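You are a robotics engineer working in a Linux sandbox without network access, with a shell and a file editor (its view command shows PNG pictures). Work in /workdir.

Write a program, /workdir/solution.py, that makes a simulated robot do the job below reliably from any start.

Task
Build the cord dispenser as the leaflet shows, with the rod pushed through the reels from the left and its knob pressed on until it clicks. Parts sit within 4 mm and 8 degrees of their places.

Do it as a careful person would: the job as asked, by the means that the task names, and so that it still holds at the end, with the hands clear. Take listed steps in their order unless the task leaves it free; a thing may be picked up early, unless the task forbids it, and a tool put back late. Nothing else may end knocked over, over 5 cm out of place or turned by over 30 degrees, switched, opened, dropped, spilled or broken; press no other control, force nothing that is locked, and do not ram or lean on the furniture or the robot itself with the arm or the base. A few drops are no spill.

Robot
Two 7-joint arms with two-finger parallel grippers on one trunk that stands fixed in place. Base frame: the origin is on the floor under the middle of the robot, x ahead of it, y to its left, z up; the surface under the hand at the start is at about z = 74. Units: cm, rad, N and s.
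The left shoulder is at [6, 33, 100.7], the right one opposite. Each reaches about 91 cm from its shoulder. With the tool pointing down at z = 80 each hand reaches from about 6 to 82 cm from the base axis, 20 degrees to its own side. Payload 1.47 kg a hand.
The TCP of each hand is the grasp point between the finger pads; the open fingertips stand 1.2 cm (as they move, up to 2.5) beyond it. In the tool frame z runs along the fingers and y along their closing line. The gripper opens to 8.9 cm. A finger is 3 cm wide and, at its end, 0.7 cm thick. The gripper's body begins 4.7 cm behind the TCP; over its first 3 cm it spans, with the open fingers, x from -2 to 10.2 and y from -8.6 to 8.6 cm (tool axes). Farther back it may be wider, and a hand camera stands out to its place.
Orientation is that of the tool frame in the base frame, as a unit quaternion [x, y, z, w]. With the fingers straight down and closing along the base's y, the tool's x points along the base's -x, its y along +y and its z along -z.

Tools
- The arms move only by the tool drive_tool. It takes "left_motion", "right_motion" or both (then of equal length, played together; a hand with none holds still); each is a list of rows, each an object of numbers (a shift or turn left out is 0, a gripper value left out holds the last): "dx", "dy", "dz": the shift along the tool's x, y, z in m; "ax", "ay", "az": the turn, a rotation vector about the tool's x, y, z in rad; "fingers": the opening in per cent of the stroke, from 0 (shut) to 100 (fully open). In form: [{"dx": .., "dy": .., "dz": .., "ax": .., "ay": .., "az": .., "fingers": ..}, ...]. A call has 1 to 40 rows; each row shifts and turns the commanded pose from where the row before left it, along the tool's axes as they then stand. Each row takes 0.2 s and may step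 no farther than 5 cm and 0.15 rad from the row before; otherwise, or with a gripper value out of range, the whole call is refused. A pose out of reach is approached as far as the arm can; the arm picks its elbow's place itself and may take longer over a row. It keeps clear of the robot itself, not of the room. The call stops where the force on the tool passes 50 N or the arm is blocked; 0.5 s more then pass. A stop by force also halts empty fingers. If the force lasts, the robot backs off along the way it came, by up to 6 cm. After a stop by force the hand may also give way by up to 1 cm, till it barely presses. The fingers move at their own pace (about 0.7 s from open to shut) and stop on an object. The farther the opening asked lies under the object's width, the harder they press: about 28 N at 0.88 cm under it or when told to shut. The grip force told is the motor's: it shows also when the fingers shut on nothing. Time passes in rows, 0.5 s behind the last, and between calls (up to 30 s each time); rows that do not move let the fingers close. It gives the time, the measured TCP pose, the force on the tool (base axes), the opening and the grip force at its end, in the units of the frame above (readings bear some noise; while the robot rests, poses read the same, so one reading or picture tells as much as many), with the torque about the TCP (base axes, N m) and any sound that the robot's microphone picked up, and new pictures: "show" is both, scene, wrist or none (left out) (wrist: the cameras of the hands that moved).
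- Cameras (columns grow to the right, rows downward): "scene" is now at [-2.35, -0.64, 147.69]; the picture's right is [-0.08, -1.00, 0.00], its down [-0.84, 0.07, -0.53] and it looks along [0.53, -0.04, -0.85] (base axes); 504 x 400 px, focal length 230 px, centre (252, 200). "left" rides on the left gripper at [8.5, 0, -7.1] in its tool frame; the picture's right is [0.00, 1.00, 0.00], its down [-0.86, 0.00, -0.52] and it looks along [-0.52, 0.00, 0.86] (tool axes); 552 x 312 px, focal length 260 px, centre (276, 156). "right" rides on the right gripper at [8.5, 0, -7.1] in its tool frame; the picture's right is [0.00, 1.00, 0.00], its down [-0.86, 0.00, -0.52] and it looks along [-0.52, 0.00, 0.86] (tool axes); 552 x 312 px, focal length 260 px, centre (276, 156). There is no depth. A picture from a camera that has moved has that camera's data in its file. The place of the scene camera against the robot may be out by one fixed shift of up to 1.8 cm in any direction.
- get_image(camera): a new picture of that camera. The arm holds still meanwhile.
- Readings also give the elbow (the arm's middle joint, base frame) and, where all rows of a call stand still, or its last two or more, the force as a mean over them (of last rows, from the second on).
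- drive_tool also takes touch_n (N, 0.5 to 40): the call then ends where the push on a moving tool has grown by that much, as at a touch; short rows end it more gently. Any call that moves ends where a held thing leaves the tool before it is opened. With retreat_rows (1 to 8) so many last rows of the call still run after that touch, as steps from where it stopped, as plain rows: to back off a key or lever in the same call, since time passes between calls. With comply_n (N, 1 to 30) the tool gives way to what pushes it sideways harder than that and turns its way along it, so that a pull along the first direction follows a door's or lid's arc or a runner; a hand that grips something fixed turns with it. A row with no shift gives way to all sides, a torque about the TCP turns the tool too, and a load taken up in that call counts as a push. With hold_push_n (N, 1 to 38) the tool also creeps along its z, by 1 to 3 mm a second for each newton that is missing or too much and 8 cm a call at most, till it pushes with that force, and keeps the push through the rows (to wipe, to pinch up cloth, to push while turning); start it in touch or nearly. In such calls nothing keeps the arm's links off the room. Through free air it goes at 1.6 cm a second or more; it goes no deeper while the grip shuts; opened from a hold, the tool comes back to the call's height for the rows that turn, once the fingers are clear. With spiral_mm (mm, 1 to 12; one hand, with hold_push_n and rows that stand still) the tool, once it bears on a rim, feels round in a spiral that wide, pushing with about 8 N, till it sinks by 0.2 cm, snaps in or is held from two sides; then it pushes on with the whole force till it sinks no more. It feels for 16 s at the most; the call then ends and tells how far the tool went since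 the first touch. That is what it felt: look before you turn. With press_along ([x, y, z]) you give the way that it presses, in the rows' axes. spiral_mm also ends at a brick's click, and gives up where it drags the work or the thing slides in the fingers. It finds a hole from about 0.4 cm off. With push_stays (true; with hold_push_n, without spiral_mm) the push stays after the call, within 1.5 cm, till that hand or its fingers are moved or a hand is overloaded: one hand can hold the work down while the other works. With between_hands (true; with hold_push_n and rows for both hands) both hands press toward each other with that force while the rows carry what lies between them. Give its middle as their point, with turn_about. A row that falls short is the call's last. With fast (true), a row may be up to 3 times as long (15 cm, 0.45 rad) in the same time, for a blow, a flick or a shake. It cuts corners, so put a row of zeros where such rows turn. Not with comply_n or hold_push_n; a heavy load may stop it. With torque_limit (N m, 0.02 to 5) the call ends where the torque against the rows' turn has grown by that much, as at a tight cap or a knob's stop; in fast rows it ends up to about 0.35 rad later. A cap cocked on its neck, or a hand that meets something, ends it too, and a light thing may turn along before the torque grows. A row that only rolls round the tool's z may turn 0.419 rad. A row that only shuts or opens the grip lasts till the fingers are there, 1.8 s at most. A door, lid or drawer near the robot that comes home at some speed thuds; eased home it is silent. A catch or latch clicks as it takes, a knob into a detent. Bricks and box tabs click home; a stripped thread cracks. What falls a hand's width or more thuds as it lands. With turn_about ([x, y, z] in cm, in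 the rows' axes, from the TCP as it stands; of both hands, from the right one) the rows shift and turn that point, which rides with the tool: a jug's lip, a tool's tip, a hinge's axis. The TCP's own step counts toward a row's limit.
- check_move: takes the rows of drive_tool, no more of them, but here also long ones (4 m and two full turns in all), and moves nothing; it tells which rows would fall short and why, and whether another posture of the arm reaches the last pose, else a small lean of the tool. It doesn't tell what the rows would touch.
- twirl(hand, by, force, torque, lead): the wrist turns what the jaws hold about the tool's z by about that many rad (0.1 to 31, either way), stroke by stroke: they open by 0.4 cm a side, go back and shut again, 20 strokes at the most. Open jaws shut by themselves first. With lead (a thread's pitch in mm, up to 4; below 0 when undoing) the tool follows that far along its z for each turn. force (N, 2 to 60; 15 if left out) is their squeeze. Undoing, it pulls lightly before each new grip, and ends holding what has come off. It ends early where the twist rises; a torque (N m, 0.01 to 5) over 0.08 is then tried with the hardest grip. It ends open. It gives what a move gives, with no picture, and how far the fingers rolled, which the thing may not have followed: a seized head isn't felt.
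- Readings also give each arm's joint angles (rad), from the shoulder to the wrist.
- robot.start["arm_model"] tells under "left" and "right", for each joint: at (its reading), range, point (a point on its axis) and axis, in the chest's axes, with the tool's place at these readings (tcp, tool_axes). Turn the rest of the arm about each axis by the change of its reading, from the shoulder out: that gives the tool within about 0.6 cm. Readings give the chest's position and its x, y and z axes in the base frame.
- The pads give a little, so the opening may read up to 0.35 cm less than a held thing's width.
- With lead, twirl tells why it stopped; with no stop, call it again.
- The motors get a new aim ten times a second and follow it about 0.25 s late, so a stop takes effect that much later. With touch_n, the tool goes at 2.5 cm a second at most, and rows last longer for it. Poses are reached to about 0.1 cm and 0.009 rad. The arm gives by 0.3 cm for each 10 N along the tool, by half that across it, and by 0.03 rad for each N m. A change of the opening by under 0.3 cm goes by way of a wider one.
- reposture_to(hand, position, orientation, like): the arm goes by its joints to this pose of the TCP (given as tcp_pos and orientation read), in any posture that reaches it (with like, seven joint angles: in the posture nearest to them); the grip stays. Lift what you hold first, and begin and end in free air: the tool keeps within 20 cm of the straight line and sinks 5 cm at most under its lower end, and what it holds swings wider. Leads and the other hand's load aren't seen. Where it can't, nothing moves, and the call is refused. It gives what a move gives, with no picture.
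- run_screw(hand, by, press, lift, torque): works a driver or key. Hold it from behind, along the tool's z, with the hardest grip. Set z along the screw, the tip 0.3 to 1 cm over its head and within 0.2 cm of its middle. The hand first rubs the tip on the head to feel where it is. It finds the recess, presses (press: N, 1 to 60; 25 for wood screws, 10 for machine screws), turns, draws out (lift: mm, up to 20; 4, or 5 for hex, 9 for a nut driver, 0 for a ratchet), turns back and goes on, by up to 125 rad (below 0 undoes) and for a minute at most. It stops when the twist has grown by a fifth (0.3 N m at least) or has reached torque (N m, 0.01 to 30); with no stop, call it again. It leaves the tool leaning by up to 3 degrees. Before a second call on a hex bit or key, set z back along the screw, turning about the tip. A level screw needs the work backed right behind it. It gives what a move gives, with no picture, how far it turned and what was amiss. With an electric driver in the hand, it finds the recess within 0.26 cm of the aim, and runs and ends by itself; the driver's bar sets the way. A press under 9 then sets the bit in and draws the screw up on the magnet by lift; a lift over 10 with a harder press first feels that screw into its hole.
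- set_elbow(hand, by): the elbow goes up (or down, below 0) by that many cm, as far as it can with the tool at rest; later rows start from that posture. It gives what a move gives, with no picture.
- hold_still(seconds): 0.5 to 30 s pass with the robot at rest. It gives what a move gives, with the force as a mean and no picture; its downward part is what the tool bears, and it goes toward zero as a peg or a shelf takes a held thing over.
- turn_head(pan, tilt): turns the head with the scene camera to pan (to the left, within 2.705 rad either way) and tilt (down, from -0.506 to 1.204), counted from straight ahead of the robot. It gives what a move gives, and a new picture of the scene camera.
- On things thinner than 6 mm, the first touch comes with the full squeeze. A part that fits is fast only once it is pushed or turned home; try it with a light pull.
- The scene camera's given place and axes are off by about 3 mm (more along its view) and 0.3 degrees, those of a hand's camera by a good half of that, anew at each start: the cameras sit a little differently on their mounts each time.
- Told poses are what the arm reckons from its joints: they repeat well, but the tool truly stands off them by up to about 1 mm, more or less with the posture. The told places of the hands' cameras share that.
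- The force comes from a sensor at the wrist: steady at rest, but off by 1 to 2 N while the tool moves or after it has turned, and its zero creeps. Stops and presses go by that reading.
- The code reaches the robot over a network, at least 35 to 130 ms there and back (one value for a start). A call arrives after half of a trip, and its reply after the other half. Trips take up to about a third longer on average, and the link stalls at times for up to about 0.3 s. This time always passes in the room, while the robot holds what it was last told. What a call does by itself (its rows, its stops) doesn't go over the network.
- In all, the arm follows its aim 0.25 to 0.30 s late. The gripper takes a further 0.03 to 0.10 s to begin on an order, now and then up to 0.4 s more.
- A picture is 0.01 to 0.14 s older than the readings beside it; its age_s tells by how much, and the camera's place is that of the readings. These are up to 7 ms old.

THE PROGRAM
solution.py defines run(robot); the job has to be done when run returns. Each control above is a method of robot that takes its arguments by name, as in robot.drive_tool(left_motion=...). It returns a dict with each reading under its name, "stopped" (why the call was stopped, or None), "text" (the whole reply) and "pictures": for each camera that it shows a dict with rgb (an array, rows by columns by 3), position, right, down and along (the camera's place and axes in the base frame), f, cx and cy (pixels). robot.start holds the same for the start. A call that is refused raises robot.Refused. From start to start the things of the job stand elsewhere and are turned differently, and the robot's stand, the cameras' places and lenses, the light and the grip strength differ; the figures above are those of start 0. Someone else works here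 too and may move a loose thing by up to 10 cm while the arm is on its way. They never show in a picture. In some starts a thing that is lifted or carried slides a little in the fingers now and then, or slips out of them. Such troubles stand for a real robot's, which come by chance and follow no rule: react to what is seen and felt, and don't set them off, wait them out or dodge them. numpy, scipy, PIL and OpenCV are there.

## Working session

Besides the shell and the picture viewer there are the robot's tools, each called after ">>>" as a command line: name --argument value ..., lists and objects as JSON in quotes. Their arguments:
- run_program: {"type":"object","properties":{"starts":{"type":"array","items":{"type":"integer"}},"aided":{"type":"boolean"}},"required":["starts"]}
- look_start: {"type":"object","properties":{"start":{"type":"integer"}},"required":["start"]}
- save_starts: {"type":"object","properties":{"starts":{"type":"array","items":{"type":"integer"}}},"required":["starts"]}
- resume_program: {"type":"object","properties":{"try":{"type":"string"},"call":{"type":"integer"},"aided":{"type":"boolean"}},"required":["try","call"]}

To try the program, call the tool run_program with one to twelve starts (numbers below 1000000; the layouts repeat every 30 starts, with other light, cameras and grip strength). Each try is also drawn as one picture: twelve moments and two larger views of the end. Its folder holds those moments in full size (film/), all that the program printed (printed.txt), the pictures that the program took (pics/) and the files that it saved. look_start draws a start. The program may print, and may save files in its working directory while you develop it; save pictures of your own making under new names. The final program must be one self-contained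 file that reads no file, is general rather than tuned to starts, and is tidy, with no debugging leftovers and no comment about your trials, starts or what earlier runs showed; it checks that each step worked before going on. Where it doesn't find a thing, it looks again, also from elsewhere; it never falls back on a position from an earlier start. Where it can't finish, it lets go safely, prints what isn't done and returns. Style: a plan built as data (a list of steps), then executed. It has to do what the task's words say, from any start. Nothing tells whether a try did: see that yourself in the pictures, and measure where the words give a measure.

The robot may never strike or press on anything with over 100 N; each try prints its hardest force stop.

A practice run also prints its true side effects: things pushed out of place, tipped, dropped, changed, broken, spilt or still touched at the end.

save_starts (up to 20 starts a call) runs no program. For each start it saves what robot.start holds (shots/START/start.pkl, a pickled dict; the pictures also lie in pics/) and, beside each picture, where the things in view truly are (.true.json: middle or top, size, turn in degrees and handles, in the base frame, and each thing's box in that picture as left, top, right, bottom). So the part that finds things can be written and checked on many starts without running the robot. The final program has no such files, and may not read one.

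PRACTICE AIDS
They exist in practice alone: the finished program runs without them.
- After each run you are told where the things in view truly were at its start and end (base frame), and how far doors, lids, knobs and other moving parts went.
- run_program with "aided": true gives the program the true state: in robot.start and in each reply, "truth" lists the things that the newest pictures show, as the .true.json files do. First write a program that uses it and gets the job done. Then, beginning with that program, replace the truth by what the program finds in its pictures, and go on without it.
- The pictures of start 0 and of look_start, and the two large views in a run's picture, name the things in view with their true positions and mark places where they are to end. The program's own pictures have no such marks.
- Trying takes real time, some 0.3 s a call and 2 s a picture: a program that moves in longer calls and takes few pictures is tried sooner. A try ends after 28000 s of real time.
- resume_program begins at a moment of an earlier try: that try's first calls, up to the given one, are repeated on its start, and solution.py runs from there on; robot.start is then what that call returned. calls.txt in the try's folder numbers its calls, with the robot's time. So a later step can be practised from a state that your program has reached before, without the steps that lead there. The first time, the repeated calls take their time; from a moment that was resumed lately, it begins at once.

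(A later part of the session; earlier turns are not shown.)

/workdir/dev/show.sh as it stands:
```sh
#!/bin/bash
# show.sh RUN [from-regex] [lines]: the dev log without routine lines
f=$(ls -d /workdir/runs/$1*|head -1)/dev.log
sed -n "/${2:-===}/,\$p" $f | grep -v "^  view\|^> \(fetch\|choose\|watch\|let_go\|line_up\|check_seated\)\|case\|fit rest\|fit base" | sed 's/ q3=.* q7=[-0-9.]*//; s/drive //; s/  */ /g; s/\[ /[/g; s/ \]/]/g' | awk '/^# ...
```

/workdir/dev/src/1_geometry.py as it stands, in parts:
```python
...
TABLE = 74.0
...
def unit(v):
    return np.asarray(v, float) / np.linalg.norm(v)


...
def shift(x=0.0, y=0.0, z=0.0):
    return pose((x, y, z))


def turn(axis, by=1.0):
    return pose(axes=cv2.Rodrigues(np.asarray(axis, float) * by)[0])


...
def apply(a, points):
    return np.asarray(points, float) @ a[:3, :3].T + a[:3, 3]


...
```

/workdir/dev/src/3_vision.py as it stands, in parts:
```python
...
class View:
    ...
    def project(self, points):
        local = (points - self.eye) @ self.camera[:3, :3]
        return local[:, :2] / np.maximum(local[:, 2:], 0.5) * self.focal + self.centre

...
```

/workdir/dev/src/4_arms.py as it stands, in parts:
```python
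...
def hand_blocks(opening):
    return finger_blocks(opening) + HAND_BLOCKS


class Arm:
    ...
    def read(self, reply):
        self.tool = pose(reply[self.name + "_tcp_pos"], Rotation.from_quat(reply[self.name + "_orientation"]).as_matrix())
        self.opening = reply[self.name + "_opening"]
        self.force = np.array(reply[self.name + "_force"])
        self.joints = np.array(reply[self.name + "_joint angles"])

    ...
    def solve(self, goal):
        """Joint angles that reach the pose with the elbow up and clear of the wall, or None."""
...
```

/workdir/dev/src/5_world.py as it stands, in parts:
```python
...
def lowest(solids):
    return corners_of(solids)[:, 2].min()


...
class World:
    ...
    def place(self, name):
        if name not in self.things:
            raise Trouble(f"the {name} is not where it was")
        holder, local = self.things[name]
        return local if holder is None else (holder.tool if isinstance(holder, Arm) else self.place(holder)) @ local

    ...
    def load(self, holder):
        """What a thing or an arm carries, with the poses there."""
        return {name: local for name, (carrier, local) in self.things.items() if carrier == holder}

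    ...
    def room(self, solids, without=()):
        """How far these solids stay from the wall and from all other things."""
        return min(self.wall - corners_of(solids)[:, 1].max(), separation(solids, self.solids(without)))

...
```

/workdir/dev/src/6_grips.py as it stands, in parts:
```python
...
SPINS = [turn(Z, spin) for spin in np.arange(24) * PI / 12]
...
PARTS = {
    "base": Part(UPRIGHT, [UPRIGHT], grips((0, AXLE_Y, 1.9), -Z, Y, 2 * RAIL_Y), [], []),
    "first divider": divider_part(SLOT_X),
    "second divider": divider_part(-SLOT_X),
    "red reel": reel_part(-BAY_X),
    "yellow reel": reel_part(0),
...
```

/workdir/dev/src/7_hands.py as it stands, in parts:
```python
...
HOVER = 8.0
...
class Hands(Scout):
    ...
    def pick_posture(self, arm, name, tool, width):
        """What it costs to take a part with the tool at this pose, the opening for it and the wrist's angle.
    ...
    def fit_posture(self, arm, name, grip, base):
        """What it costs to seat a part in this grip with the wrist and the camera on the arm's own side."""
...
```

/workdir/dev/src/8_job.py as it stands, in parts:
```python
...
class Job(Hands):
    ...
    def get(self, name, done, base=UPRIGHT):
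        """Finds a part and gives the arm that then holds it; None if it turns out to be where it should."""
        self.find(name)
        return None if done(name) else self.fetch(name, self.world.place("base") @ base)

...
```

```bash
cd /workdir; dev/show.sh 027_start28 "=== step 7" 75 | cut -c1-200; echo; dev/show.sh 027_start58 "=== step 9" 22 | cut -c1-200; grep -n "knob" runs/027_start58/dev.log | head -20
```

```text
=== step 7 rod started from the left (after call 179)
 way left->left z[-0. -0. -1.] w1.0 o3.2 cpu 0.3
> pick rod
 fit rod 0.69 moved [0.03 0.03 -0.] rot [-0.04 -0.01 -0.14] err[0.03 -0.01 -0.02]
#184 t324.9 l n14 {'touch_n': 5} p[35.45 26.81 78.62] F[0. -0.1 0.] o3.16 g0.0 
 fit rod 0.75 moved [-0. -0. -0.01] rot [-0.11 -0.02 -0.04] err[0.02 -0.02 -0.01]
 held2 rod [0.8] first 0.79 n31 moved [-0.01 0.01 0.14] nominal+ [-0.01 0.01 0.14] rot [0. -0.01 0.] err[0.02 0.01 -0.07]
 gleam 0.0 [90]
#195 t346.8 l n11 {'touch_n': 5} p[47.82 24.41 80.95] F[0.3 0.2 -0.3] o0.97 g28.1 
#196 t348.1 l n3 {'touch_n': 5} p[47.8 23.56 80.91] F[0.1 0.1 -0.5] o0.97 g27.8 
 held2 rod [0.69] first 0.69 n1 moved [0.01 -0. -0.01] nominal+ [0. 0.01 0.12] rot [-0. -0.01 0.] err[0.01 0.07 -0.07]
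 gleam 1.7 [90]
#199 t349.6 l n2 {'touch_n': 5} p[47.78 23.59 81.05] F[0.1 -0.1 -0.5] o0.97 g27.9 
 held2 rod [0.74] first 0.74 n1 moved [0.01 -0. 0.02] nominal+ [0.02 0.01 0.3] rot [0. 1.36 0.] err[-0.02 0.07 -0.2]
 gleam 15.2 [89]
!!! the rod has turned in the fingers
> recover
=== step 7 rod started from the left (after call 202)
> put_down rod
#205 t364.4 repos l n0 {} p[47.81 24.09 87.42] F[-1.7 1.5 0.8] o0.97 g28.2 
#207 t368.4 l n13 {'touch_n': 3} p[47.89 24.1 78.88] F[0.1 0.1 0.1] o0.97 g27.9 STOP row 11 (left hand): touch asked; the 
> hunt rod
 locate rod 0.70 at [49.59 23.92 75.01] up [-1. -0. -0.02] err[-0.01 0.02 0.21] cpu 5.0
#222 t409.7 repos l n0 {} p[47.02 20.43 87.43] F[0.3 -1.1 -2.] o8.88 g0.1 
 locate rod 0.74 at [49.59 23.93 74.85] up [-1. -0. -0.04] err[-0.01 0.03 0.05] cpu 7.1
 way left->None z[-0. -0. -1.] w1.0 o3.2 cpu 3.9
> pick rod
 search base 0.72 at [46.34 6.24 73.98] err[-0.06 -0.06 0.05]
 fit rod 0.62 moved [0.03 -0. -0.01] err[0.02 0.04 0.03]
#232 t439.9 l n14 {'touch_n': 5} p[48.88 23.96 76.63] F[-0.1 -0.1 -0.1] o3.16 g0.2 
 fit rod 0.64 moved [-0.05 -0.02 0.03] rot [-0. -0.01 0.03] err[-0.02 0.02 0.06]
> put_down rod
#237 t446.8 l n13 {'touch_n': 3} p[48.45 24.09 76.64] F[0.2 -0.3 0.6] o0.97 g27.9 STOP row 12 (left hand): touch asked; the 
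> hunt rod
 locate rod 0.68 at [49.14 24.01 74.98] up [-1. -0. -0.] err[-0.06 0.01 0.18] cpu 7.2
#252 t487.7 repos l n0 {} p[44.19 27.65 87.17] F[-1.8 1.6 1.2] o8.88 g0.1 
 locate rod 0.74 at [49.14 24.03 74.78] up [-1. -0. -0.03] err[-0.06 0.03 -0.02] cpu 6.6
 way left->None z[-0. -0. -1.] w1.0 o3.2 cpu 4.1
> pick rod
 fit rod 0.61 moved [0.07 0. -0.03] err[0.01 0.04 0.06]
#259 t512.4 l n14 {'touch_n': 5} p[48.51 24.12 76.55] F[0.1 -0.1 0.2] o3.21 g0.0 
 fit rod 0.56 moved [-0.07 -0. 0.02] rot [0. 0. 0.16] err[-0.06 0.05 0.08]
> put_down rod
#264 t519.5 l n13 {'touch_n': 3} p[48.46 24.05 76.6] F[-0.2 -0.1 0.3] o0.97 g27.6 STOP row 12 (left hand): touch asked; the 
#269 t532.0 repos l n0 {} p[52.76 8.04 101.06] F[-0.6 1.6 2.] o8.88 g0.1 
> hunt rod
 locate rod 0.70 at [49.08 23.92 75.08] up [-1. -0. -0.02] err[-0.02 -0.08 0.28] cpu 7.7
#277 t558.0 repos l n0 {} p[46.52 20.4 87.43] F[-1.8 1. -0.7] o8.88 g0.0 
 locate rod 0.78 at [49.1 23.96 74.76] up [-1. -0. -0.04] err[-0. -0.04 -0.04] cpu 4.1
 way left->None z[-0. -0. -1.] w1.0 o3.2 cpu 4.0
> pick rod
 fit rod 0.64 moved [-0.04 0.01 -0.04] err[-0.05 -0.07 -0.]
#287 t583.7 l n13 {'touch_n': 5} p[48.33 24.01 76.63] F[0.2 0.1 -0.1] o3.16 g0.1 
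 fit rod 0.61 moved [-0.01 -0.01 0.05] rot [0.01 -0.01 0.62] err[-0.05 -0.01 0.05]
> put_down rod
#292 t590.7 l n13 {'touch_n': 3} p[48.46 24.02 76.64] F[0.3 0. 0.1] o0.97 g28.1 STOP row 13 (left hand): touch asked; the 
> hunt rod
 locate rod 0.72 at [49.15 23.87 75.02] up [-1. 0. -0.01] err[-0.05 -0.03 0.22] cpu 7.3
#307 t631.5 repos l n0 {} p[44.26 27.51 87.22] F[-1.4 1.4 1.5] o8.83 g0.0 
 locate rod 0.71 at [49.15 23.95 74.84] up [-1. 0. -0.03] err[-0.05 0.05 0.04] cpu 5.9
 way left->None z[0. 0. -1.] w1.0 o3.2 cpu 4.5
> pick rod
 fit rod 0.64 moved [0.09 0.02 -0.01] err[0.05 0.07 0.09]
#314 t655.8 l n14 {'touch_n': 5} p[48.54 24.01 76.53] F[-0.1 -0.3 -0.2] o3.21 g0.0 
 fit rod 0.54 moved [-0.07 -0.03 0.01] rot [0. 0.01 0.03] err[-0.02 0.04 0.1]
!!! the rod could not be brought into the right grip
> recover
=== step 7 rod started from the left (after call 318)
> put_down rod
#321 t665.9 l n13 {'touch_n': 3} p[48.44 24.01 76.58] F[-0.4 0. 0.5] o0.97 g28.3 STOP row 13 (left hand): touch asked; the 
#326 t678.1 repos l n0 {} p[52.58 8.01 101.03] F[-0.2 1.3 2.1] o8.88 g0.1 
> hunt rod
 locate rod 0.72 at [48.88 23.96 74.91] up [-1. -0. -0.01] err[-0.12 -0.04 0.11] cpu 6.2
#334 t702.3 repos l n0 {} p[46.35 20.5 87.46] F[-1.9 0.8 -0.7] o8.88 g0.1 
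 locate rod 0.77 at [48.94 23.94 74.74] up [-1. -0. -0.03] err[-0.06 -0.06 -0.06] cpu 7.3

=== step 9 knob on the rod (after call 235)
> review rod
 offset rod [-0.1 -0.02 -0.08] rot [0. 0.02 0.05]
 reviewed rod [0.79, 0.79, 0.41] off [-0.1 -0.01 -0.07] err[0.08 -0.06 -0.09]
!!! there is no way to take hold of the knob
> recover
=== step 9 knob on the rod (after call 238)
> review rod
 offset rod [-0.1 -0.01 -0.07] rot [-0. 0.01 0.06]
 reviewed rod [0.79, 0.79, 0.41] off [-0.1 -0.01 -0.07] err[0.08 -0.07 -0.08]
!!! there is no way to take hold of the knob
> recover
=== step 9 knob on the rod (after call 241)
> review rod
 offset rod [-0.1 -0.01 -0.07] rot [-0. 0.01 0.07]
 reviewed rod [0.79, 0.79, 0.4] off [-0.1 -0. -0.08] err[0.09 -0.07 -0.09]
!!! there is no way to take hold of the knob
> recover
=== step 9 knob on the rod (after call 244)
> review rod
 offset rod [-0.1 -0. -0.08] rot [0. 0.02 0.02]
 reviewed rod [0.79, 0.79, 0.4] off [-0.1 -0.01 -0.08] err[0.09 -0.07 -0.09]
6:    search knob 0.63 at [67.4   7.14 74.  ] err[29.6  22.54 -0.  ]
13:    search knob 0.63 at [79.85 12.77 74.  ] err[42.05 28.17 -0.  ]
429:=== step 9 knob on the rod (after call 235)
438:> fetch knob
439:> choose_way knob
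440:!!! there is no way to take hold of the knob
442:=== step 9 knob on the rod (after call 238)
451:> fetch knob
452:> choose_way knob
453:!!! there is no way to take hold of the knob
455:=== step 9 knob on the rod (after call 241)
464:> fetch knob
465:> choose_way knob
466:!!! there is no way to take hold of the knob
468:=== step 9 knob on the rod (after call 244)
477:> fetch knob
478:> choose_way knob
479:!!! there is no way to take hold of the knob
481:=== step 9 knob on the rod (after call 247)
490:> fetch knob
```

```bash
cd /workdir; export OMP_NUM_THREADS=1; cat dev/off.py; sed -n 1,400p dev/src/3_vision.py
```

```text
import sys, pickle, json, glob, types, time
exec(''.join(open(f).read() for f in sorted(glob.glob('/workdir/dev/src/*.py'))))
np.set_printoptions(precision=2, suppress=True, linewidth=200)
NM = {'base': 'dispenser base', 'red reel': 'red cord reel', 'yellow reel': 'yellow cord reel', 'blue reel': 'blue cord reel', 'comb': 'cord comb',
       'rest': 'parts rest', 'knob': 'rod knob', 'rod': 'reel rod', 'first divider': 'divider', 'second divider': 'divider', 'leaflet': 'leaflet',
       'yellow case': 'yellow sample case', 'green case': 'green sample case'}
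@functools.cache
def raws(run): return pickle.load(open(glob.glob(f'/workdir/runs/{run}*/views.pkl')[0], 'rb'))
def load(run, n):
    r = raws(run)[n - 1]; job = Job(types.SimpleNamespace(start=pickle.load(open('/workdir/shots/0/start.pkl', 'rb'))))
    arms = {a.name: a for a in job.body.arms}
    for a in job.body.arms:
        a.tool, a.opening = r['arms'][a.name]; a.aim = a.tool
        ms = [x['mount'] for x in raws(run)[:n + 1] if x['arm'] == a.name]
        if ms: a.mount = ms[-1]
    job.world.things = {k: (arms.get(h, h), l) for k, (h, l) in r['things'].items()}
    job.world.wall = r.get('wall', 45); job.grip = {k: Grip(*g) for k, g in r.get('grip', {}).items()}
    job.truth = r['truth']
    return job, job.world.view(arms[r['arm']], r['picture']), arms[r['arm']]
def err(job, name, place):
    ts = [t for t in job.truth if t['name'] == NM.get(name)]
    return min((apply(place, SHAPES[name].middle) - t['centre'] for t in ts), key=np.linalg.norm) if ts else None
def overlay(v, items, k=3, crop=None, others=()):
    im = cv2.resize(v.rgb, None, fx=k, fy=k, interpolation=cv2.INTER_CUBIC)
    for name, p in items:
        rows = visible_edges(SHAPES[name], p, v, [(q, SHAPES[o].blocks) for o, q in items if o != name] + list(others))
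        for x, y in (v.project(apply(p, rows[:, :3])) + 0.5) * k: cv2.circle(im, (int(x * 8), int(y * 8)), 10, (0, 255, 0), -1, cv2.LINE_AA, 3)
    if crop is not None:
        c = (v.project(crop[0][None])[0] * k).astype(int); r = int(crop[1] * k); im = np.pad(im, ((r, r), (r, r), (0, 0)))[c[1]:c[1] + 2 * r, c[0]:c[0] + 2 * r]
    return np.ascontiguousarray(im[::-1, ::-1, ::-1])

# ---------------------------------------------------------------- pictures

CAMERA_MOUNT = pose((8.5, 0, -7.056), Rotation.from_rotvec((-0.4258, -0.4258, 1.5277)).as_matrix())

# Hue range in degrees and the saturation from which a pixel counts half.
COLOURS = {"wood": (22, 38, 0.28), "brown": (8, 34, 0.24), "red": (-18, 10, 0.36), "yellow": (38, 60, 0.45),
           "green": (105, 155, 0.28), "teal": (163, 203, 0.24), "blue": (208, 240, 0.28), "print": (-30, 330, 0.36),
           "dark brown": (10, 25, 0.24)}

ON_TABLE = np.array([3, 3, 0.05, 0.003, 0.003, 0.5])
LOOSE = np.array([1, 1, 1, 0.25, 0.25, 0.25])
IN_FINGERS = np.array([0.6, 0.03, 0.6, 0.012, 0.2, 0.012])
UNTURNED = np.array([0.6, 0.03, 0.6, 0.001, 0.001, 0.001])
ON_AXLE = np.array([0.5, 0.1, 0.05, 0.002, 0.002, 0.002])
AT_REST = np.array([0.03, 0.03, 0.03, 0.012, 0.012, 0.012])


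def fingertip(opening):
    """How far the fingertips stand beyond the TCP."""
    return float(np.interp(opening, (0, 1.8, 3.6, 5.3, 6.2, 7.1, 8, 8.9), (2.45, 2.5, 2.43, 2.24, 2.06, 1.83, 1.55, 1.2)))


@functools.cache
def finger_blocks(opening):
    tip, half, blocks = fingertip(opening), opening / 2, []
    for s in (1, -1):
        blocks.append(box(both(1.5), (half * s, (half + 0.75) * s), (tip - 5.2, tip)))
        blocks.append(box(both(0.9), (half * s + 0.1 * s, (half + 1.4) * s), (tip - 5.5, tip - 2.3)))
        blocks.append(Block([(x, y * s, z) for x in both(1.9) for y, z in (
            (half + 0.3, tip - 4.9), (half + 1.9, tip - 4.9), (half + 4.1, tip - 7), (half + 4.1, -10), (0.3, -10))]))
    return blocks


class View:
    """A picture with its camera's pose and the solids (pose, blocks) that stand in front of things."""

    def __init__(self, picture, camera, screens=()):
        self.rgb = np.asarray(picture["rgb"])
        self.camera, self.screens = camera, list(screens)
        self.focal, self.centre = picture["f"], np.array([picture["cx"], picture["cy"]]) - 0.5
        self.height, self.width = self.rgb.shape[:2]
        self.smooth = cv2.GaussianBlur(self.rgb.astype(np.float32), (0, 0), 0.6)
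        self.open = self.uncovered(self.screens)
        top, low = self.smooth.max(2), self.smooth.min(2)
        grey = self.smooth[(top - low < 0.35 * top) & (top > 45) & (top < 245) & self.open]
        if len(grey) < 500:
            grey = np.full((1, 3), 128.0)
        self.level = float(np.median(grey))
        tint = np.median(grey / grey.mean(1, keepdims=True), axis=0).astype(np.float32)
        self.hsv = cv2.cvtColor(self.smooth / tint, cv2.COLOR_RGB2HSV)
        self.masks = {}

    @property
    def eye(self):
        return self.camera[:3, 3]

    def project(self, points):
        local = (points - self.eye) @ self.camera[:3, :3]
        return local[:, :2] / np.maximum(local[:, 2:], 0.5) * self.focal + self.centre

    def ray(self, pixel):
        return unit(self.camera[:3, :3] @ np.r_[(pixel - self.centre) / self.focal, 1])

    def on_level(self, pixel, z):
        """Where the ray through a pixel meets the height z."""
        ray = self.ray(pixel)
        return self.eye + ray * (z - self.eye[2]) / min(ray[2], -0.02)

    def scale_at(self, point):
        """Pixels per cm."""
        return self.focal / np.linalg.norm(point - self.eye)

    def within(self, pixels, margin=2):
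        return ((pixels >= margin) & (pixels < np.array([self.width, self.height]) - 1 - margin)).all(1)

    def shows(self, shape, place):
        """The share of a shape that lies in the picture and clear of the hands."""
        points = apply(place, shape.edges[:, :3])
        pixels = self.project(points)
        columns, rows = pixels[self.within(pixels) & ((points - self.eye) @ self.camera[:3, 2] > 2)].astype(int).T
        return self.open[rows, columns].sum() / len(points)

    def draw(self, place, corner_sets, scale=1.0):
        canvas = np.zeros((int(self.height * scale), int(self.width * scale)), np.uint8)
        for corners in corner_sets:
            points = apply(place, corners)
            if ((points - self.eye) @ self.camera[:3, 2]).max() > 1:
                pixels = ((self.project(points) + 0.5) * scale - 0.5) * 8
                cv2.fillConvexPoly(canvas, cv2.convexHull(np.round(pixels).astype(np.int32)), 1, shift=3)
        return canvas

    def uncovered(self, solids):
        covered = np.zeros((self.height, self.width), np.uint8)
        for place, blocks in solids:
            covered |= self.draw(place, [block.corners for block in blocks])
        return cv2.dilate(covered, np.ones((3, 3), np.uint8)) == 0

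    def mask(self, colour):
        """How much each pixel is of this colour, from 0 to 1. A bright pixel may be pale from glare."""
        if colour not in self.masks:
            low, high, strength = COLOURS[colour]
            hue, saturation, value = np.moveaxis(self.hsv, 2, 0)
            hue, shade = (hue + 30) % 360 - 30, np.clip(0.5 * (55 - value), 0, 15)
            saturation = saturation * np.maximum(1, value / self.level)
            self.masks[colour] = (np.clip((np.minimum(hue - low, high - hue) + shade) / 4 + 0.5, 0, 1)
                                  * np.clip((saturation - strength) / 0.16 + 0.5, 0, 1)
                                  * np.clip((value - 8) / 10, 0, 1)).astype(np.float32)
        return self.masks[colour]

    def edge_offsets(self, pixels, normals, reach):
        """Along each normal: the offset of the likeliest edge within reach, and its strength."""
        steps = np.arange(-reach - 1, reach + 1.01, 0.5)
        profile = 0
        for aside in (-1, 0, 1):
            at = pixels + aside * normals[:, ::-1] * (1, -1)
            grid = (at[:, None] + steps[None, :, None] * normals[:, None]).astype(np.float32)
            profile = profile + cv2.remap(self.smooth, grid[..., 0], grid[..., 1], cv2.INTER_LINEAR,
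                                          borderMode=cv2.BORDER_REPLICATE) / 3
        slope = np.linalg.norm(profile[:, 2:] - profile[:, :-2], axis=2) * 110 / self.level
        steps = steps[1:-1]
        peak = (slope[:, 1:-1] >= slope[:, :-2]) & (slope[:, 1:-1] >= slope[:, 2:])
        best = (peak * np.sqrt(slope[:, 1:-1]) * np.exp(-0.5 * (steps[1:-1] / reach) ** 2)).argmax(1) + 1
        rows = np.arange(len(slope))
        a, b, c = (slope[rows, best + k] for k in (-1, 0, 1))
        offsets = steps[best] + 0.5 * np.clip(0.5 * (a - c) / np.minimum(a - 2 * b + c, -1e-6), -1, 1)
        return offsets, peak[rows, best - 1] * np.clip((b - 2.5) / 9, 0, 1)


def hidden(points, eye, solids, skin):
    out = np.zeros(len(points), bool)
    for place, blocks in solids:
        back = inverse(place)
        local, local_eye = apply(back, points), apply(back, eye)
        for block in blocks:
            out |= block.hides(local, local_eye, skin)
    return out


def visible_edges(shape, place, view, others):
    """Rows of point and tangent, in the shape's frame, of the edges that the view shows."""
    rows = shape.outline(apply(inverse(place), view.eye))
    points = apply(place, rows[:, :3])
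    keep = view.within(view.project(points)) & ((points - view.eye) @ view.camera[:3, 2] > 2)
    rows, points = rows[keep], points[keep]
    return rows[~(hidden(points, view.eye, [(place, shape.blocks)], 0.05)
                  | hidden(points, view.eye, list(others) + view.screens, -0.03))]


def edge_matches(rows, place, view, reach):
    """For each edge point: the matching pixel, the normal there, the misfit and the strength of the edge."""
    points = apply(place, rows[:, :3])
    pixels = view.project(points)
    along = view.project(points + 0.01 * rows[:, 3:] @ place[:3, :3].T) - pixels
    normals = along[:, ::-1] * (-1, 1) / (np.linalg.norm(along, axis=1, keepdims=True) + 1e-12)
    nearness = max(1.0, 17 / np.linalg.norm(points.mean(0) - view.eye))
    offsets, strength = view.edge_offsets(pixels, normals, reach * nearness)
    return pixels + offsets[:, None] * normals, normals, offsets / nearness, strength


def refine(shape, place, views, spread, axes=np.eye(3), others=(), reaches=(5, 3, 2, 1.5), anchor=None):
    """Moves the shape onto the views' edges. spread tells how far it may shift and turn along axes from anchor."""
    anchor = place if anchor is None else anchor
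    for reach in reaches:
        matches = []
        for view in views:
            rows = visible_edges(shape, place, view, others)
            if len(rows) > 5:
                matches.append((view, rows[:, :3]) + edge_matches(rows, place, view, reach))
        for _ in range(3):
            middle = apply(place, shape.middle)
            drift = np.r_[(middle - apply(anchor, shape.middle)) @ axes,
                          anchor[:3, :3] @ turn_between(anchor, place) @ axes]
            normal, gradient = np.diag(spread ** -2.0), drift / spread ** 2
            if not shape.period:
                normal[3:, 3:] += 1e6 * np.outer(place[:3, 2] @ axes, place[:3, 2] @ axes)
            for view, local, targets, normals, _, strength in matches:
                points = apply(place, local)
                seen = (points - view.eye) @ view.camera[:3, :3]
                residual = ((view.project(points) - targets) * normals).sum(1)
                push = np.c_[normals, -(normals * seen[:, :2]).sum(1) / seen[:, 2]] * view.focal / seen[:, 2:]
                push = push @ view.camera[:3, :3].T
                jacobian = np.hstack([push @ axes, np.cross(points - middle, push) @ axes])
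                weight = strength / (1 + (residual / max(0.5, reach / 3)) ** 2) * min(1, 60 / len(points)) / 0.3
                normal = normal + jacobian.T @ (jacobian * weight[:, None])
                gradient = gradient + jacobian.T @ (weight * residual)
            step = -np.linalg.solve(normal, gradient)
            place = pose(middle + axes @ step[:3]) @ turn(axes @ step[3:]) @ pose(-middle) @ place
    return place


def agreement(shape, place, view, others=(), trust=0.0):
    """From 0 to 1: how well edges and colour in the view bear the shape out. None if too little of it shows.

    trust is the least that the colour counts for.
    """
    rows = visible_edges(shape, place, view, others)
    if len(rows) < 0.12 * len(shape.edges):
        return None
    _, _, offsets, strength = edge_matches(rows, place, view, 3)
    edges = np.mean(strength / (1 + offsets ** 4))
    probes = apply(place, shape.paint_probes)
    in_front = [(p, [b for b in blocks if hidden(probes, view.eye, [(p, [b])], 0.05).any()]) for p, blocks in others]
    painted = (view.draw(place, shape.paint) > 0) & view.open
    area = painted & view.uncovered(in_front)
    if area.sum() < max(25, 0.2 * painted.sum()):
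        return None
    return float(edges * np.clip(view.mask(shape.colour)[area].mean() / 0.55, trust, 1))


def gleam_swing(view, place, axis):
    """The turn of the rod, about its head and this axis, at which the gleam on its shaft runs straight along it."""
    along, across = np.meshgrid(np.arange(0.5, 14.5, 0.2), np.arange(-0.65, 0.66, 0.1), indexing="ij")
    images, head, found = (view.smooth.mean(2), np.float32(view.open)), place[:3, 3], [(0.4, 0.0)]
    for swing in np.arange(-0.6, 0.6, 0.005):
        shaft = apply(turn(axis, swing), place[:3, 2])
        points = head + np.outer(along, shaft) + np.outer(across, unit(np.cross(shaft, view.eye - head)))
        pixels = view.project(points).reshape(*along.shape, 2).astype(np.float32)
        grey, seen = (cv2.remap(image, pixels, None, cv2.INTER_LINEAR) for image in images)
        slopes = np.tanh(np.diff(grey) * 18 / view.level) * seen.min(1, keepdims=True)
        found.append(((slopes.mean(0) ** 2).sum() - 0.3 * abs(swing), swing))
    return max(found)[1]


class Patches:
    """The patches of a colour in a view that none of the given solids explains."""

    def __init__(self, view, colour, solids, scale):
        free = view.open & view.uncovered(solids)
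        mask = view.mask(colour) * free
        self.view, self.scale = view, scale
        self.evidence = cv2.resize(np.where(free, mask, 0.3).astype(np.float32), None, fx=scale, fy=scale,
                                   interpolation=cv2.INTER_AREA)
        _, _, stats, centres = cv2.connectedComponentsWithStats((mask > 0.5).astype(np.uint8))
        self.areas, self.centres = stats[1:, cv2.CC_STAT_AREA], centres[1:]

    def sized_like(self, shape):
        """The middles of the patches over the table, those nearest to the shape's size first."""
        found = []
        for area, centre in zip(self.areas, self.centres):
            spot = self.view.on_level(centre, TABLE + 1.5)
            share = area / self.view.scale_at(spot) ** 2 / shape.painted
            if 0.1 < share < 12 and all(a < v < b for v, (a, b) in zip(spot, TABLE_AREA)):
                found.append((abs(np.log(share)), centre))
        return [centre for _, centre in sorted(found, key=first)]

    def vote(self, shape, place, reach):
        """Slides the shape's outline by up to reach cm: the best score and the pixel of the paint's middle there."""
        middle = apply(place, shape.paint_middle)
        pixel, inside = self.view.project(middle[None])[0], self.view.draw(place, shape.paint, self.scale)
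        if inside.sum() < 6:
            return -1.0, pixel
        x, y, w, h = cv2.boundingRect(inside)
        rim, reach = max(2, int(0.12 * np.sqrt(inside.sum()))), int(reach * self.view.scale_at(middle) * self.scale) + 1
        inside = np.pad(inside[y:y + h, x:x + w], rim)
        band = cv2.dilate(inside, np.ones((2 * rim + 1,) * 2, np.uint8)) - inside
        template = (inside / inside.sum() - 0.6 * band / band.sum()).astype(np.float32)
        pad = reach + rim
        window = cv2.copyMakeBorder(self.evidence, *[pad] * 4, cv2.BORDER_CONSTANT)[y:y + h + 2 * pad, x:x + w + 2 * pad]
        _, score, _, best = cv2.minMaxLoc(cv2.matchTemplate(window, template, cv2.TM_CCORR))
        return score, pixel + (np.array(best) - reach) / self.scale


def centred(shape, attitude, point):
    """The pose with this attitude that has the middle of the shape's paint at the point."""
    return pose(point - apply(attitude, shape.paint_middle)) @ attitude


def distinct(shape, scored, keep):
    """The best poses, of which no two are alike."""
    chosen = []
    for _, place in sorted(scored, key=first, reverse=True):
        if len(chosen) == keep:
            break
        swings = [angle(place, p) if shape.period else np.linalg.norm(place[:3, 2] - p[:3, 2]) for p in chosen]
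        if all(gap(place, p) > 2 or swing > 0.45 for p, swing in zip(chosen, swings)):
            chosen.append(place)
    return chosen


def standing_poses(shape, view, others):
    """Rough poses of a shape in its usual stance on the table."""
    patches, stance = Patches(view, shape.colour, others, 0.5 if shape.radius > 5 else 1.0), shape.stances[0]
    height, found = TABLE + apply(stance, shape.paint_middle)[2], []
    for centre, yaw in itertools.product(patches.sized_like(shape)[:5], np.arange(0, shape.period or 0.1, PI / 18)):
        place = centred(shape, turn(Z, yaw) @ stance, view.on_level(centre, height))
        score, pixel = patches.vote(shape, place, min(0.6 * shape.radius, 5))
        if score > 0.15:
            found.append((score, centred(shape, place, view.on_level(pixel, height))))
    return distinct(shape, found, 4)


def crossing(views, pixels):
    """The point nearest to the rays through one pixel of each view, and how far they miss it."""
    across = [np.eye(3) - np.outer(ray, ray) for ray in map(View.ray, views, pixels)]
    point = np.linalg.solve(sum(across) + 1e-9 * np.eye(3), sum(a @ view.eye for a, view in zip(across, views)))
    return point, np.linalg.norm(across[0] @ (point - views[0].eye))


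@functools.cache
def attitudes(shape):
    """Turns of a shape that cover all its looks."""
    count = 110 if shape.period else int(17 * max(3, shape.radius) ** 2)
    turns = []
    for k in range(count):
        tipped = turn(Z, k * PI * (3 - np.sqrt(5))) @ turn(Y, np.arccos(1 - (2 * k + 1) / count))
        turns += [tipped @ turn(Z, roll) for roll in np.arange(0, shape.period or 0.1, PI / 9)]
    return turns


def tumbled_poses(shape, views, lookalikes):
    """Rough poses of a shape in any attitude, from the patches of its colour that two views share."""
    colour = "dark brown" if shape.colour == "brown" else shape.colour
    patches = [Patches(view, colour, lookalikes, 0.5 if shape.radius > 3 and shape.painted > 8 else 1.0) for view in views]

    def by_colour(place, reach):
        scores, pixels = zip(*[patch.vote(shape, place, reach) for patch in patches])
        point, miss = crossing(views, pixels)
        return np.mean(scores) - 0.2 * miss, centred(shape, place, point)

    def by_edges(score, place):
        for view in views:
            _, _, offsets, strength = edge_matches(shape.outline(apply(inverse(place), view.eye))[::2], place, view, 4)
            score += 0.5 * np.mean(strength / (1 + (offsets / 3) ** 2))
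        return score, place

    def wriggled(place):
        best = by_edges(*by_colour(place, 0.4))
        for step, axis in itertools.product((0.16, -0.16, 0.07, -0.07), (X, Y, Z)):
            tried = centred(shape, turn(axis, step) @ best[1], apply(best[1], shape.paint_middle))
            best = max(best, by_edges(*by_colour(tried, 0.4)), key=first)
        return best

    points, found = [], []
    for pixels in sorted_pairs(*[patch.sized_like(shape)[:6] for patch in patches]):
        point, miss = crossing(views, pixels)
        if (miss < 0.5 + 0.1 * shape.radius and TABLE - 1 < point[2] < TABLE + 11
                and all(np.linalg.norm(point - other) > 2 for other in points)):
            points.append(point)
    for point in points[:3]:
        places = [centred(shape, attitude, point) for attitude in attitudes(shape)]
        votes = [by_colour(place, 0.3 * np.sqrt(shape.painted)) for place in places
                 if -1.5 < apply(place, shape.corners)[:, 2].min() - TABLE and apply(place, shape.middle)[2] < TABLE + 11]
        least = max(0.1, 0.7 * max(map(first, votes), default=0))
        found += [by_edges(*vote) for vote in votes if vote[0] > least]
    return distinct(shape, [wriggled(place) for place in distinct(shape, found, 16)], 12)


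def sorted_pairs(some, others):
    """All pairs from two lists, those from their beginnings first."""
    return [(a, b) for _, a, b in sorted(((i + j, a, b) for i, a in enumerate(some) for j, b in enumerate(others)), key=first)]


def find_leaflet(views, others):
    """The pose, facing the robot, at which the leaflet's drawings best explain the leftover colour, or None."""
    points, drawn = leaflet_print()
    masks = [cv2.GaussianBlur(view.mask("print"), (0, 0), 1.5) * view.uncovered(others) for view in views]

    def best_of(xs, ys, yaws):
        spots, found = np.array([(x, y, TABLE) for x in xs for y in ys]), []
        for yaw in yaws:
            placed, votes = (spots[:, None] + apply(turn(Z, yaw), points)).reshape(-1, 3), 0
            for view, mask in zip(views, masks):
                pixels = view.project(placed).astype(np.float32).reshape(len(spots), -1, 2)
                seen, coloured = (cv2.remap(np.float32(image), pixels, None, cv2.INTER_NEAREST)
                                  for image in (view.open, mask * view.open))
                votes = votes + np.where(drawn, coloured - 0.2 * seen, -0.4 * coloured).sum(1)
            found.append((votes.max(), *spots[votes.argmax(), :2], yaw))
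        return max(found)

    _, x, y, yaw = best_of(np.arange(56, 100, 2), np.arange(-26, 28, 2), np.arange(-0.4, 0.41, 0.1) - PI / 2)
    nearby = np.linspace(-1, 1, 7)
    votes, x, y, yaw = best_of(x + 1.5 * nearby, y + 1.5 * nearby, yaw + 0.08 * nearby)
    return shift(x, y, TABLE) @ turn(Z, yaw) if votes > 7 else None


def finger_edges(opening):
    """The edges that the fingers show against the background."""
    half, tip, rows = opening / 2, fingertip(opening) - 0.15, []
    for s in (1, -1):
        rows += [line((1.5, (half + 0.25) * s, tip), (1.5, (half + 0.68) * s, tip), 0.09),
                 line((1.5, (half + 0.765) * s, tip - 0.15), (1.5, (half + 0.765) * s, tip - 2), 0.13),
                 line((1.1, half * s, tip), (-1.2, half * s, tip), 0.16),
                 line((-1.443, half * s, tip - 0.3), (-1.443, half * s, tip - 2.8), 0.17),
                 line((0.8, (half + 1.386) * s, tip - 2.6), (0.8, (half + 1.386) * s, tip - 4.4), 0.15)]
    return np.vstack(rows)


def camera_on_fingers(pictures, opening):
    """The camera's true pose in the tool frame, from pictures of the open fingers, and how well they fit."""
    fingers = Shape(None, cones=[(-9, 0.1, -8.9, 0.1)], marks=[finger_edges(opening)], period=PI)
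    fingers.middle = CAMERA_MOUNT[:3, 3]
    views = [View(picture, CAMERA_MOUNT) for picture in pictures]
    place = refine(fingers, UPRIGHT, views, np.array([0.4, 0.4, 0.4, 0.003, 0.003, 0.003]),
                   reaches=(12, 9, 6, 4, 3, 2, 1.5))
    fits = [edge_matches(fingers.edges, place, view, 3)[2:] for view in views]
    return inverse(place) @ CAMERA_MOUNT, float(np.mean([s / (1 + o ** 4) for o, s in fits]))
```

```bash
cd /workdir; grep -n -A3 -B8 "gleam 15.2" runs/027_start28/dev.log | cut -c1-160; grep -n -B8 "way left->None" runs/027_start28/dev.log | head -12 | cut -c1-160; python - <<'E'
import json,glob,collections
names=collections.defaultdict(list)
for i in range(30):
    T={}
    for f in glob.glob(f'/workdir/shots/{i}/pics/*.true.json'):
        for t in json.load(open(f))['things']: T.setdefault(t['name'],[]).append(t)
    print(i,[(tuple(t['centre']),t['yaw']) for n in T if 'leaf' in n for t in T[n][:3]][:3], T.get('yellow sample case',[{}])[0].get('centre'))
    for n in T: names[n].append(i)
print(list(names))
E
```

```text
366-    fit base 0.78 moved [ 0.01  0.   -0.  ] err[0.1  0.04 0.08]
367-    held2 rod [0.69] first 0.69 n1 moved [ 0.01 -0.   -0.01] nominal+ [0.   0.01 0.12] rot [-0.   -0.01  0.  ] err[ 0.01  0.07 -0.07]
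368-    gleam 1.7 [90]
369-#199 t349.6 drive l n2 {'touch_n': 5} p[47.78 23.59 81.05] F[ 0.1 -0.1 -0.5] o0.97 g27.9 q3=-0.26 q7=1.71   
370-  view 66 left
371-  view 67 right
372-    fit base 0.79 moved [-0.  0. -0.] err[0.09 0.05 0.08]
373-    held2 rod [0.74] first 0.74 n1 moved [ 0.01 -0.    0.02] nominal+ [0.02 0.01 0.3 ] rot [0.   1.36 0.  ] err[-0.02  0.07 -0.2 ]
374:    gleam 15.2 [89]
375-!!! the rod has turned in the fingers
376-> recover
377-#202 t351.7 drive l n5 {} p[47.76 23.6  90.11] F[ 0.4 -0.3 -0.5] o0.97 g27.2 q3=-0.25 q7=1.77   
404-#222 t409.7 repos l n0 {} p[47.02 20.43 87.43] F[ 0.3 -1.1 -2. ] o8.88 g0.1 q3=-0.01 q7=2.03   
405-#223 t410.7 drive l n2 {} p[46.99 20.5  86.1 ] F[-0.1 -1.1 -2. ] o8.88 g0.0 q3=-0.02 q7=2.03   
406-  view 70 left
407-#225 t413.7 drive l n9 {} p[44.57 27.48 87.38] F[ 0.4 -1.1 -0.3] o8.88 g0.2 q3=-0.17 q7=2.27   
408-#226 t414.7 drive l n2 {} p[44.62 27.48 87.35] F[ 0.3 -1.  -0.3] o8.88 g0.1 q3=-0.17 q7=2.26   
409-  view 71 left
410-    locate rod 0.74 at [49.59 23.93 74.85] up [-1.   -0.   -0.04] err[-0.01  0.03  0.05] cpu 7.1
411-> choose_way rod
412:  way left->None z[-0. -0. -1.] w1.0 o3.2 cpu 3.9
--
443-#249 t483.1 drive l n2 {} p[46.48 20.57 85.97] F[-1.9  1.5 -0.4] o8.88 g0.1 q3=-0.37 q7=1.93   
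444-  view 76 left
0 [((78.2, 2.7, 87.3), -84.0), ((78.2, 2.7, 87.3), -84.0), ((78.2, 2.7, 87.3), -84.0)] [45.0, -42.5, 74.8]
1 [] [50.0, -42.5, 74.8]
2 [] [55.0, -37.5, 74.8]
3 [((75.9, 6.9, 87.3), -87.0), ((75.9, 6.9, 87.3), -87.0), ((75.9, 6.9, 87.3), -87.0)] [45.0, -37.5, 74.8]
4 [((69.1, -1.6, 87.3), -99.0), ((69.1, -1.6, 87.3), -99.0), ((69.1, -1.6, 87.3), -99.0)] [40.0, -42.5, 74.8]
5 [((76.8, -3.6, 87.3), -89.0), ((76.8, -3.6, 87.3), -89.0), ((76.8, -3.6, 87.3), -89.0)] [45.0, -42.5, 74.8]
6 [((70.6, 16.3, 87.3), -90.0), ((70.6, 16.3, 87.3), -90.0), ((70.6, 16.3, 87.3), -90.0)] [40.0, -32.5, 74.8]
7 [((79.5, -9.4, 87.3), -76.0), ((79.5, -9.4, 87.3), -76.0), ((79.5, -9.4, 87.3), -76.0)] [50.0, -42.5, 74.8]
8 [] [60.0, -42.5, 74.8]
9 [((81.1, 2.9, 87.3), -98.0), ((81.1, 2.9, 87.3), -98.0), ((81.1, 2.9, 87.3), -98.0)] [50.0, -42.5, 74.8]
10 [((72.4, 0.5, 87.3), -98.0), ((72.4, 0.5, 87.3), -98.0), ((72.4, 0.5, 87.3), -98.0)] [40.0, -42.5, 74.8]
11 [((80.2, 4.2, 87.3), -79.0), ((80.2, 4.2, 87.3), -79.0), ((80.2, 4.2, 87.3), -79.0)] [50.0, -42.5, 74.8]
12 [((69.5, -2.0, 87.3), -84.0), ((69.5, -2.0, 87.3), -84.0), ((69.5, -2.0, 87.3), -84.0)] [40.0, -42.5, 74.8]
13 [] [50.0, -42.5, 74.8]
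14 [((71.0, -3.3, 87.3), -82.0), ((71.0, -3.3, 87.3), -82.0), ((71.0, -3.3, 87.3), -82.0)] [40.0, -42.5, 74.8]
15 [] [50.0, -42.5, 74.8]
16 [((65.1, -10.1, 87.3), -89.0), ((65.1, -10.1, 87.3), -89.0), ((65.1, -10.1, 87.3), -89.0)] [40.0, -42.5, 74.8]
17 [((74.6, -0.7, 87.3), -92.0), ((74.6, -0.7, 87.3), -92.0), ((74.6, -0.7, 87.3), -92.0)] [45.0, -37.5, 74.8]
18 [((77.6, 4.7, 87.3), -98.0), ((77.6, 4.7, 87.3), -98.0), ((77.6, 4.7, 87.3), -98.0)] [45.0, -37.5, 74.8]
19 [((69.8, -11.0, 87.3), -92.0), ((69.8, -11.0, 87.3), -92.0), ((69.8, -11.0, 87.3), -92.0)] [40.0, -42.5, 74.8]
20 [((74.3, -2.2, 87.3), -87.0), ((74.3, -2.2, 87.3), -87.0), ((74.3, -2.2, 87.3), -87.0)] [45.0, -32.5, 74.8]
21 [] None
22 [((72.9, 11.6, 87.3), -103.0), ((72.9, 11.6, 87.3), -103.0), ((72.9, 11.6, 87.3), -103.0)] [45.0, -42.5, 74.8]
23 [((70.9, 1.8, 87.3), -89.0), ((70.9, 1.8, 87.3), -89.0), ((70.9, 1.8, 87.3), -89.0)] None
24 [] [50.0, -32.5, 74.8]
25 [] [50.0, -42.5, 74.8]
26 [((71.8, -2.7, 87.3), -98.0), ((71.8, -2.7, 87.3), -98.0), ((71.8, -2.7, 87.3), -98.0)] [40.0, -42.5, 74.8]
27 [((64.6, 13.3, 87.3), -96.0), ((64.6, 13.3, 87.3), -96.0), ((64.6, 13.3, 87.3), -96.0)] [40.0, -37.5, 74.8]
28 [((73.2, -2.9, 87.3), -76.0), ((73.2, -2.9, 87.3), -76.0), ((73.2, -2.9, 87.3), -76.0)] [40.0, -42.5, 74.8]
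29 [((73.1, 4.5, 87.3), -98.0), ((73.1, 4.5, 87.3), -98.0), ((73.1, 4.5, 87.3), -98.0)] [40.0, -42.5, 74.8]
['dispenser base', 'divider', 'red cord reel', 'yellow cord reel', 'blue cord reel', 'reel rod', 'cord comb', 'rod knob', 'parts rest', 'yellow sample case', 'green sample case', 'leaflet', 'brown mailer left inner wall', 'brown mailer left wall top', 'brown mailer left back ear']
```

```bash
cd /workdir; export OMP_NUM_THREADS=1; cat > /tmp/t.py <<'E'
exec(open('/workdir/dev/off.py').read())
ims=[]
for n in (65,67):
    job,v,arm=load('027_start28',n); w=job.world
    p=w.place('rod')
    ims.append(cv2.resize(v.rgb,None,fx=2,fy=2,interpolation=cv2.INTER_CUBIC)[::-1,::-1,::-1])
    along, across = np.meshgrid(np.arange(0.5, 14.5, 0.2), np.arange(-0.65, 0.66, 0.1), indexing="ij")
    images, head, found = (v.smooth.mean(2), np.float32(v.open)), p[:3, 3], []
    axis=job.body.left.tool[:3,1]
    for swing in np.arange(-0.1, 0.4, 0.02):
        shaft = apply(turn(axis, swing), p[:3, 2])
        points = head + np.outer(along, shaft) + np.outer(across, unit(np.cross(shaft, v.eye - head)))
        pixels = v.project(points).reshape(*along.shape, 2).astype(np.float32)
        grey, seen = (cv2.remap(image, pixels, None, cv2.INTER_LINEAR) for image in images)
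        slopes = np.tanh(np.diff(grey) * 18 / v.level) * seen.min(1, keepdims=True)
        found.append((slopes.mean(0) ** 2).sum())
    print(np.array(found))
cv2.imwrite('/tmp/g.png',np.vstack(ims)[:, 150:1000])
job,v,arm=load('027_start28',72); w=job.world
base=w.place('base')@shift(-8); print(w.place('rod'), w.wall)
for g in PARTS['rod'].grips:
    print('fit',[job.fit_posture(a,'rod',g,base) for a in job.body.arms])
    for lk in SPINS:
        tool=w.place('rod')@lk@g.tool
        if tool[2,2]<-0.8:
            hands = [(tool @ shift(z=-back), hand_blocks(3.2)) for back in (0, 2, 4, HOVER)]
            print(tool[:3,2], lowest([(tool, hand_blocks(1.0))])-TABLE, lowest(hands)-TABLE, w.room(hands,['rod']), job.body.left.solve(tool), job.pick_posture(job.body.left,'rod',tool,1.0))
E
python /tmp/t.py
```

```text
[0.5  0.4  0.37 0.63 0.83 1.04 1.28 1.24 1.   0.58 0.15 0.15 0.26 0.42 0.6  0.76 0.94 1.1  1.21 1.27 1.27 1.22 1.19 1.04 0.91]
[0.41 0.6  1.08 1.04 0.93 1.03 0.89 0.66 0.36 0.11 0.12 0.2  0.35 0.5  0.67 0.9  1.11 1.25 1.33 1.35 1.33 1.33 1.23 1.04 0.91]
[[-0.04  0.08  1.   42.92]
 [ 0.    1.   -0.08 24.45]
 [-1.   -0.   -0.04 75.1 ]
 [ 0.    0.    0.    1.  ]] 43.180991666728964
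fit [(np.float64(0.694775228897496), np.float64(1.4738761444874795)), None]
[ 0.22 -0.02 -0.98] -0.47282214923332333 -0.44267707617918006 3.8937218856479836 [ 0.21  0.22 -0.02  2.57 -0.16  0.13 -2.87] None
[ 0.24  0.23 -0.94] -0.74630121584714 -0.9991770983178299 2.6430417527203423 [ 0.26  0.24 -0.01  2.46 -0.87  0.38 -2.2 ] None
[ 0.26  0.46 -0.85] -0.9092196078322985 -1.4304071915882872 0.7193200231497059 [ 0.42  0.31 -0.01  2.37 -1.01  0.67 -2.01] None
[ 0.19 -0.5  -0.85] -0.9101156372651502 -1.4335446863785535 -6.134741944132237 [0.05 0.26 0.01 2.45 1.26 0.54 2.05] None
[ 0.2  -0.27 -0.94] -0.7482630328012476 -1.003617421349773 2.5904935860819363 [0.21 0.23 0.01 2.51 1.   0.26 2.37] None
fit [(np.float64(0.7924733678094371), np.float64(1.9623668390471851)), None]
[-0.04  0.   -1.  ] 0.18002002135725093 0.2109432806976912 4.163318739060708 None None
[-0.02  0.26 -0.97] -0.1194782939924437 -0.37161358321768034 3.0794831924499935 [ 0.31  0.33 -0.01  2.26 -0.39  0.69 -2.61] None
[ 0.    0.5  -0.87] -0.3591432452308254 -0.8797011204392362 0.719320023149713 [ 0.43  0.42 -0.01  2.15 -0.62  0.9  -2.34] None
[-0.07 -0.5  -0.86] -0.36093175506033504 -0.8837323850966072 -6.308600392431451 [-0.02  0.35  0.01  2.26  0.78  0.78  2.43] None
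[-0.06 -0.26 -0.96] -0.12190209279461328 -0.3765165555766856 3.268558595021709 [0.1  0.3  0.01 2.32 0.47 0.61 2.78] None
```

View /tmp/g.png

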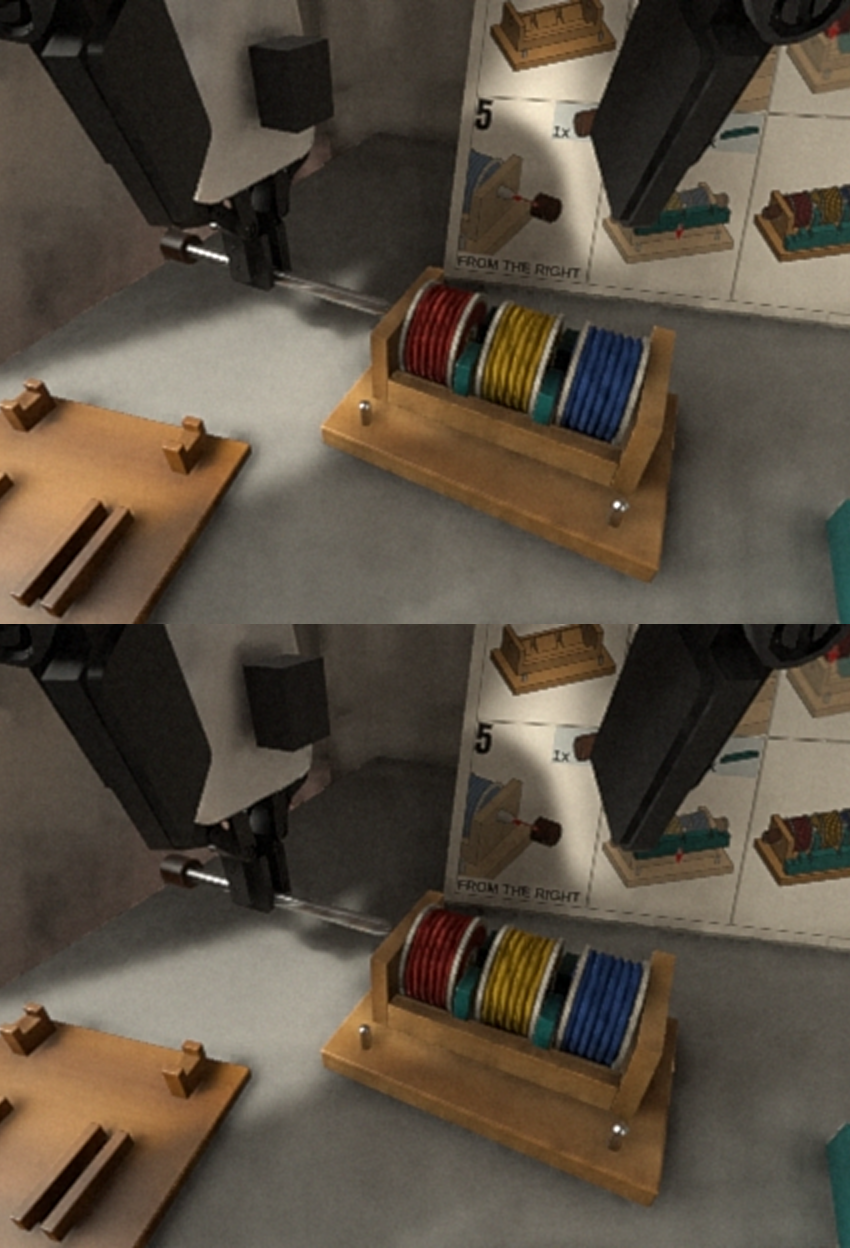

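```bash
cd /workdir; export OMP_NUM_THREADS=1; python - <<'E'
import cv2,numpy as np,pickle
ims=[]
for i in (28,16,24,8):
    s=pickle.load(open(f'shots/{i}/start.pkl','rb')); p=s['pictures']['scene']
    im=cv2.resize(np.asarray(p['rgb']),None,fx=3,fy=3,interpolation=cv2.INTER_CUBIC)[...,::-1].copy()
    R=np.column_stack([p['right'],p['down'],p['along']]); 
    for x in range(50,101,10):
        for y in range(-80,-19,10):
            l=(np.array([x,y,74])-p['position'])@R; u=(l[:2]/l[2]*p['f']+[p['cx'],p['cy']])*3
            cv2.circle(im,tuple(u.astype(int)),3,(0,0,255),-1)
            if y in(-20,) or x==50: cv2.putText(im,f'{x},{y}',tuple(u.astype(int)),0,0.45,(0,255,255),1)
    ims.append(im[150:650,750:1450])
cv2.imwrite('/tmp/g.png',np.vstack([np.hstack(ims[:2]),np.hstack(ims[2:])]))
E
```

```text
(no output)
```

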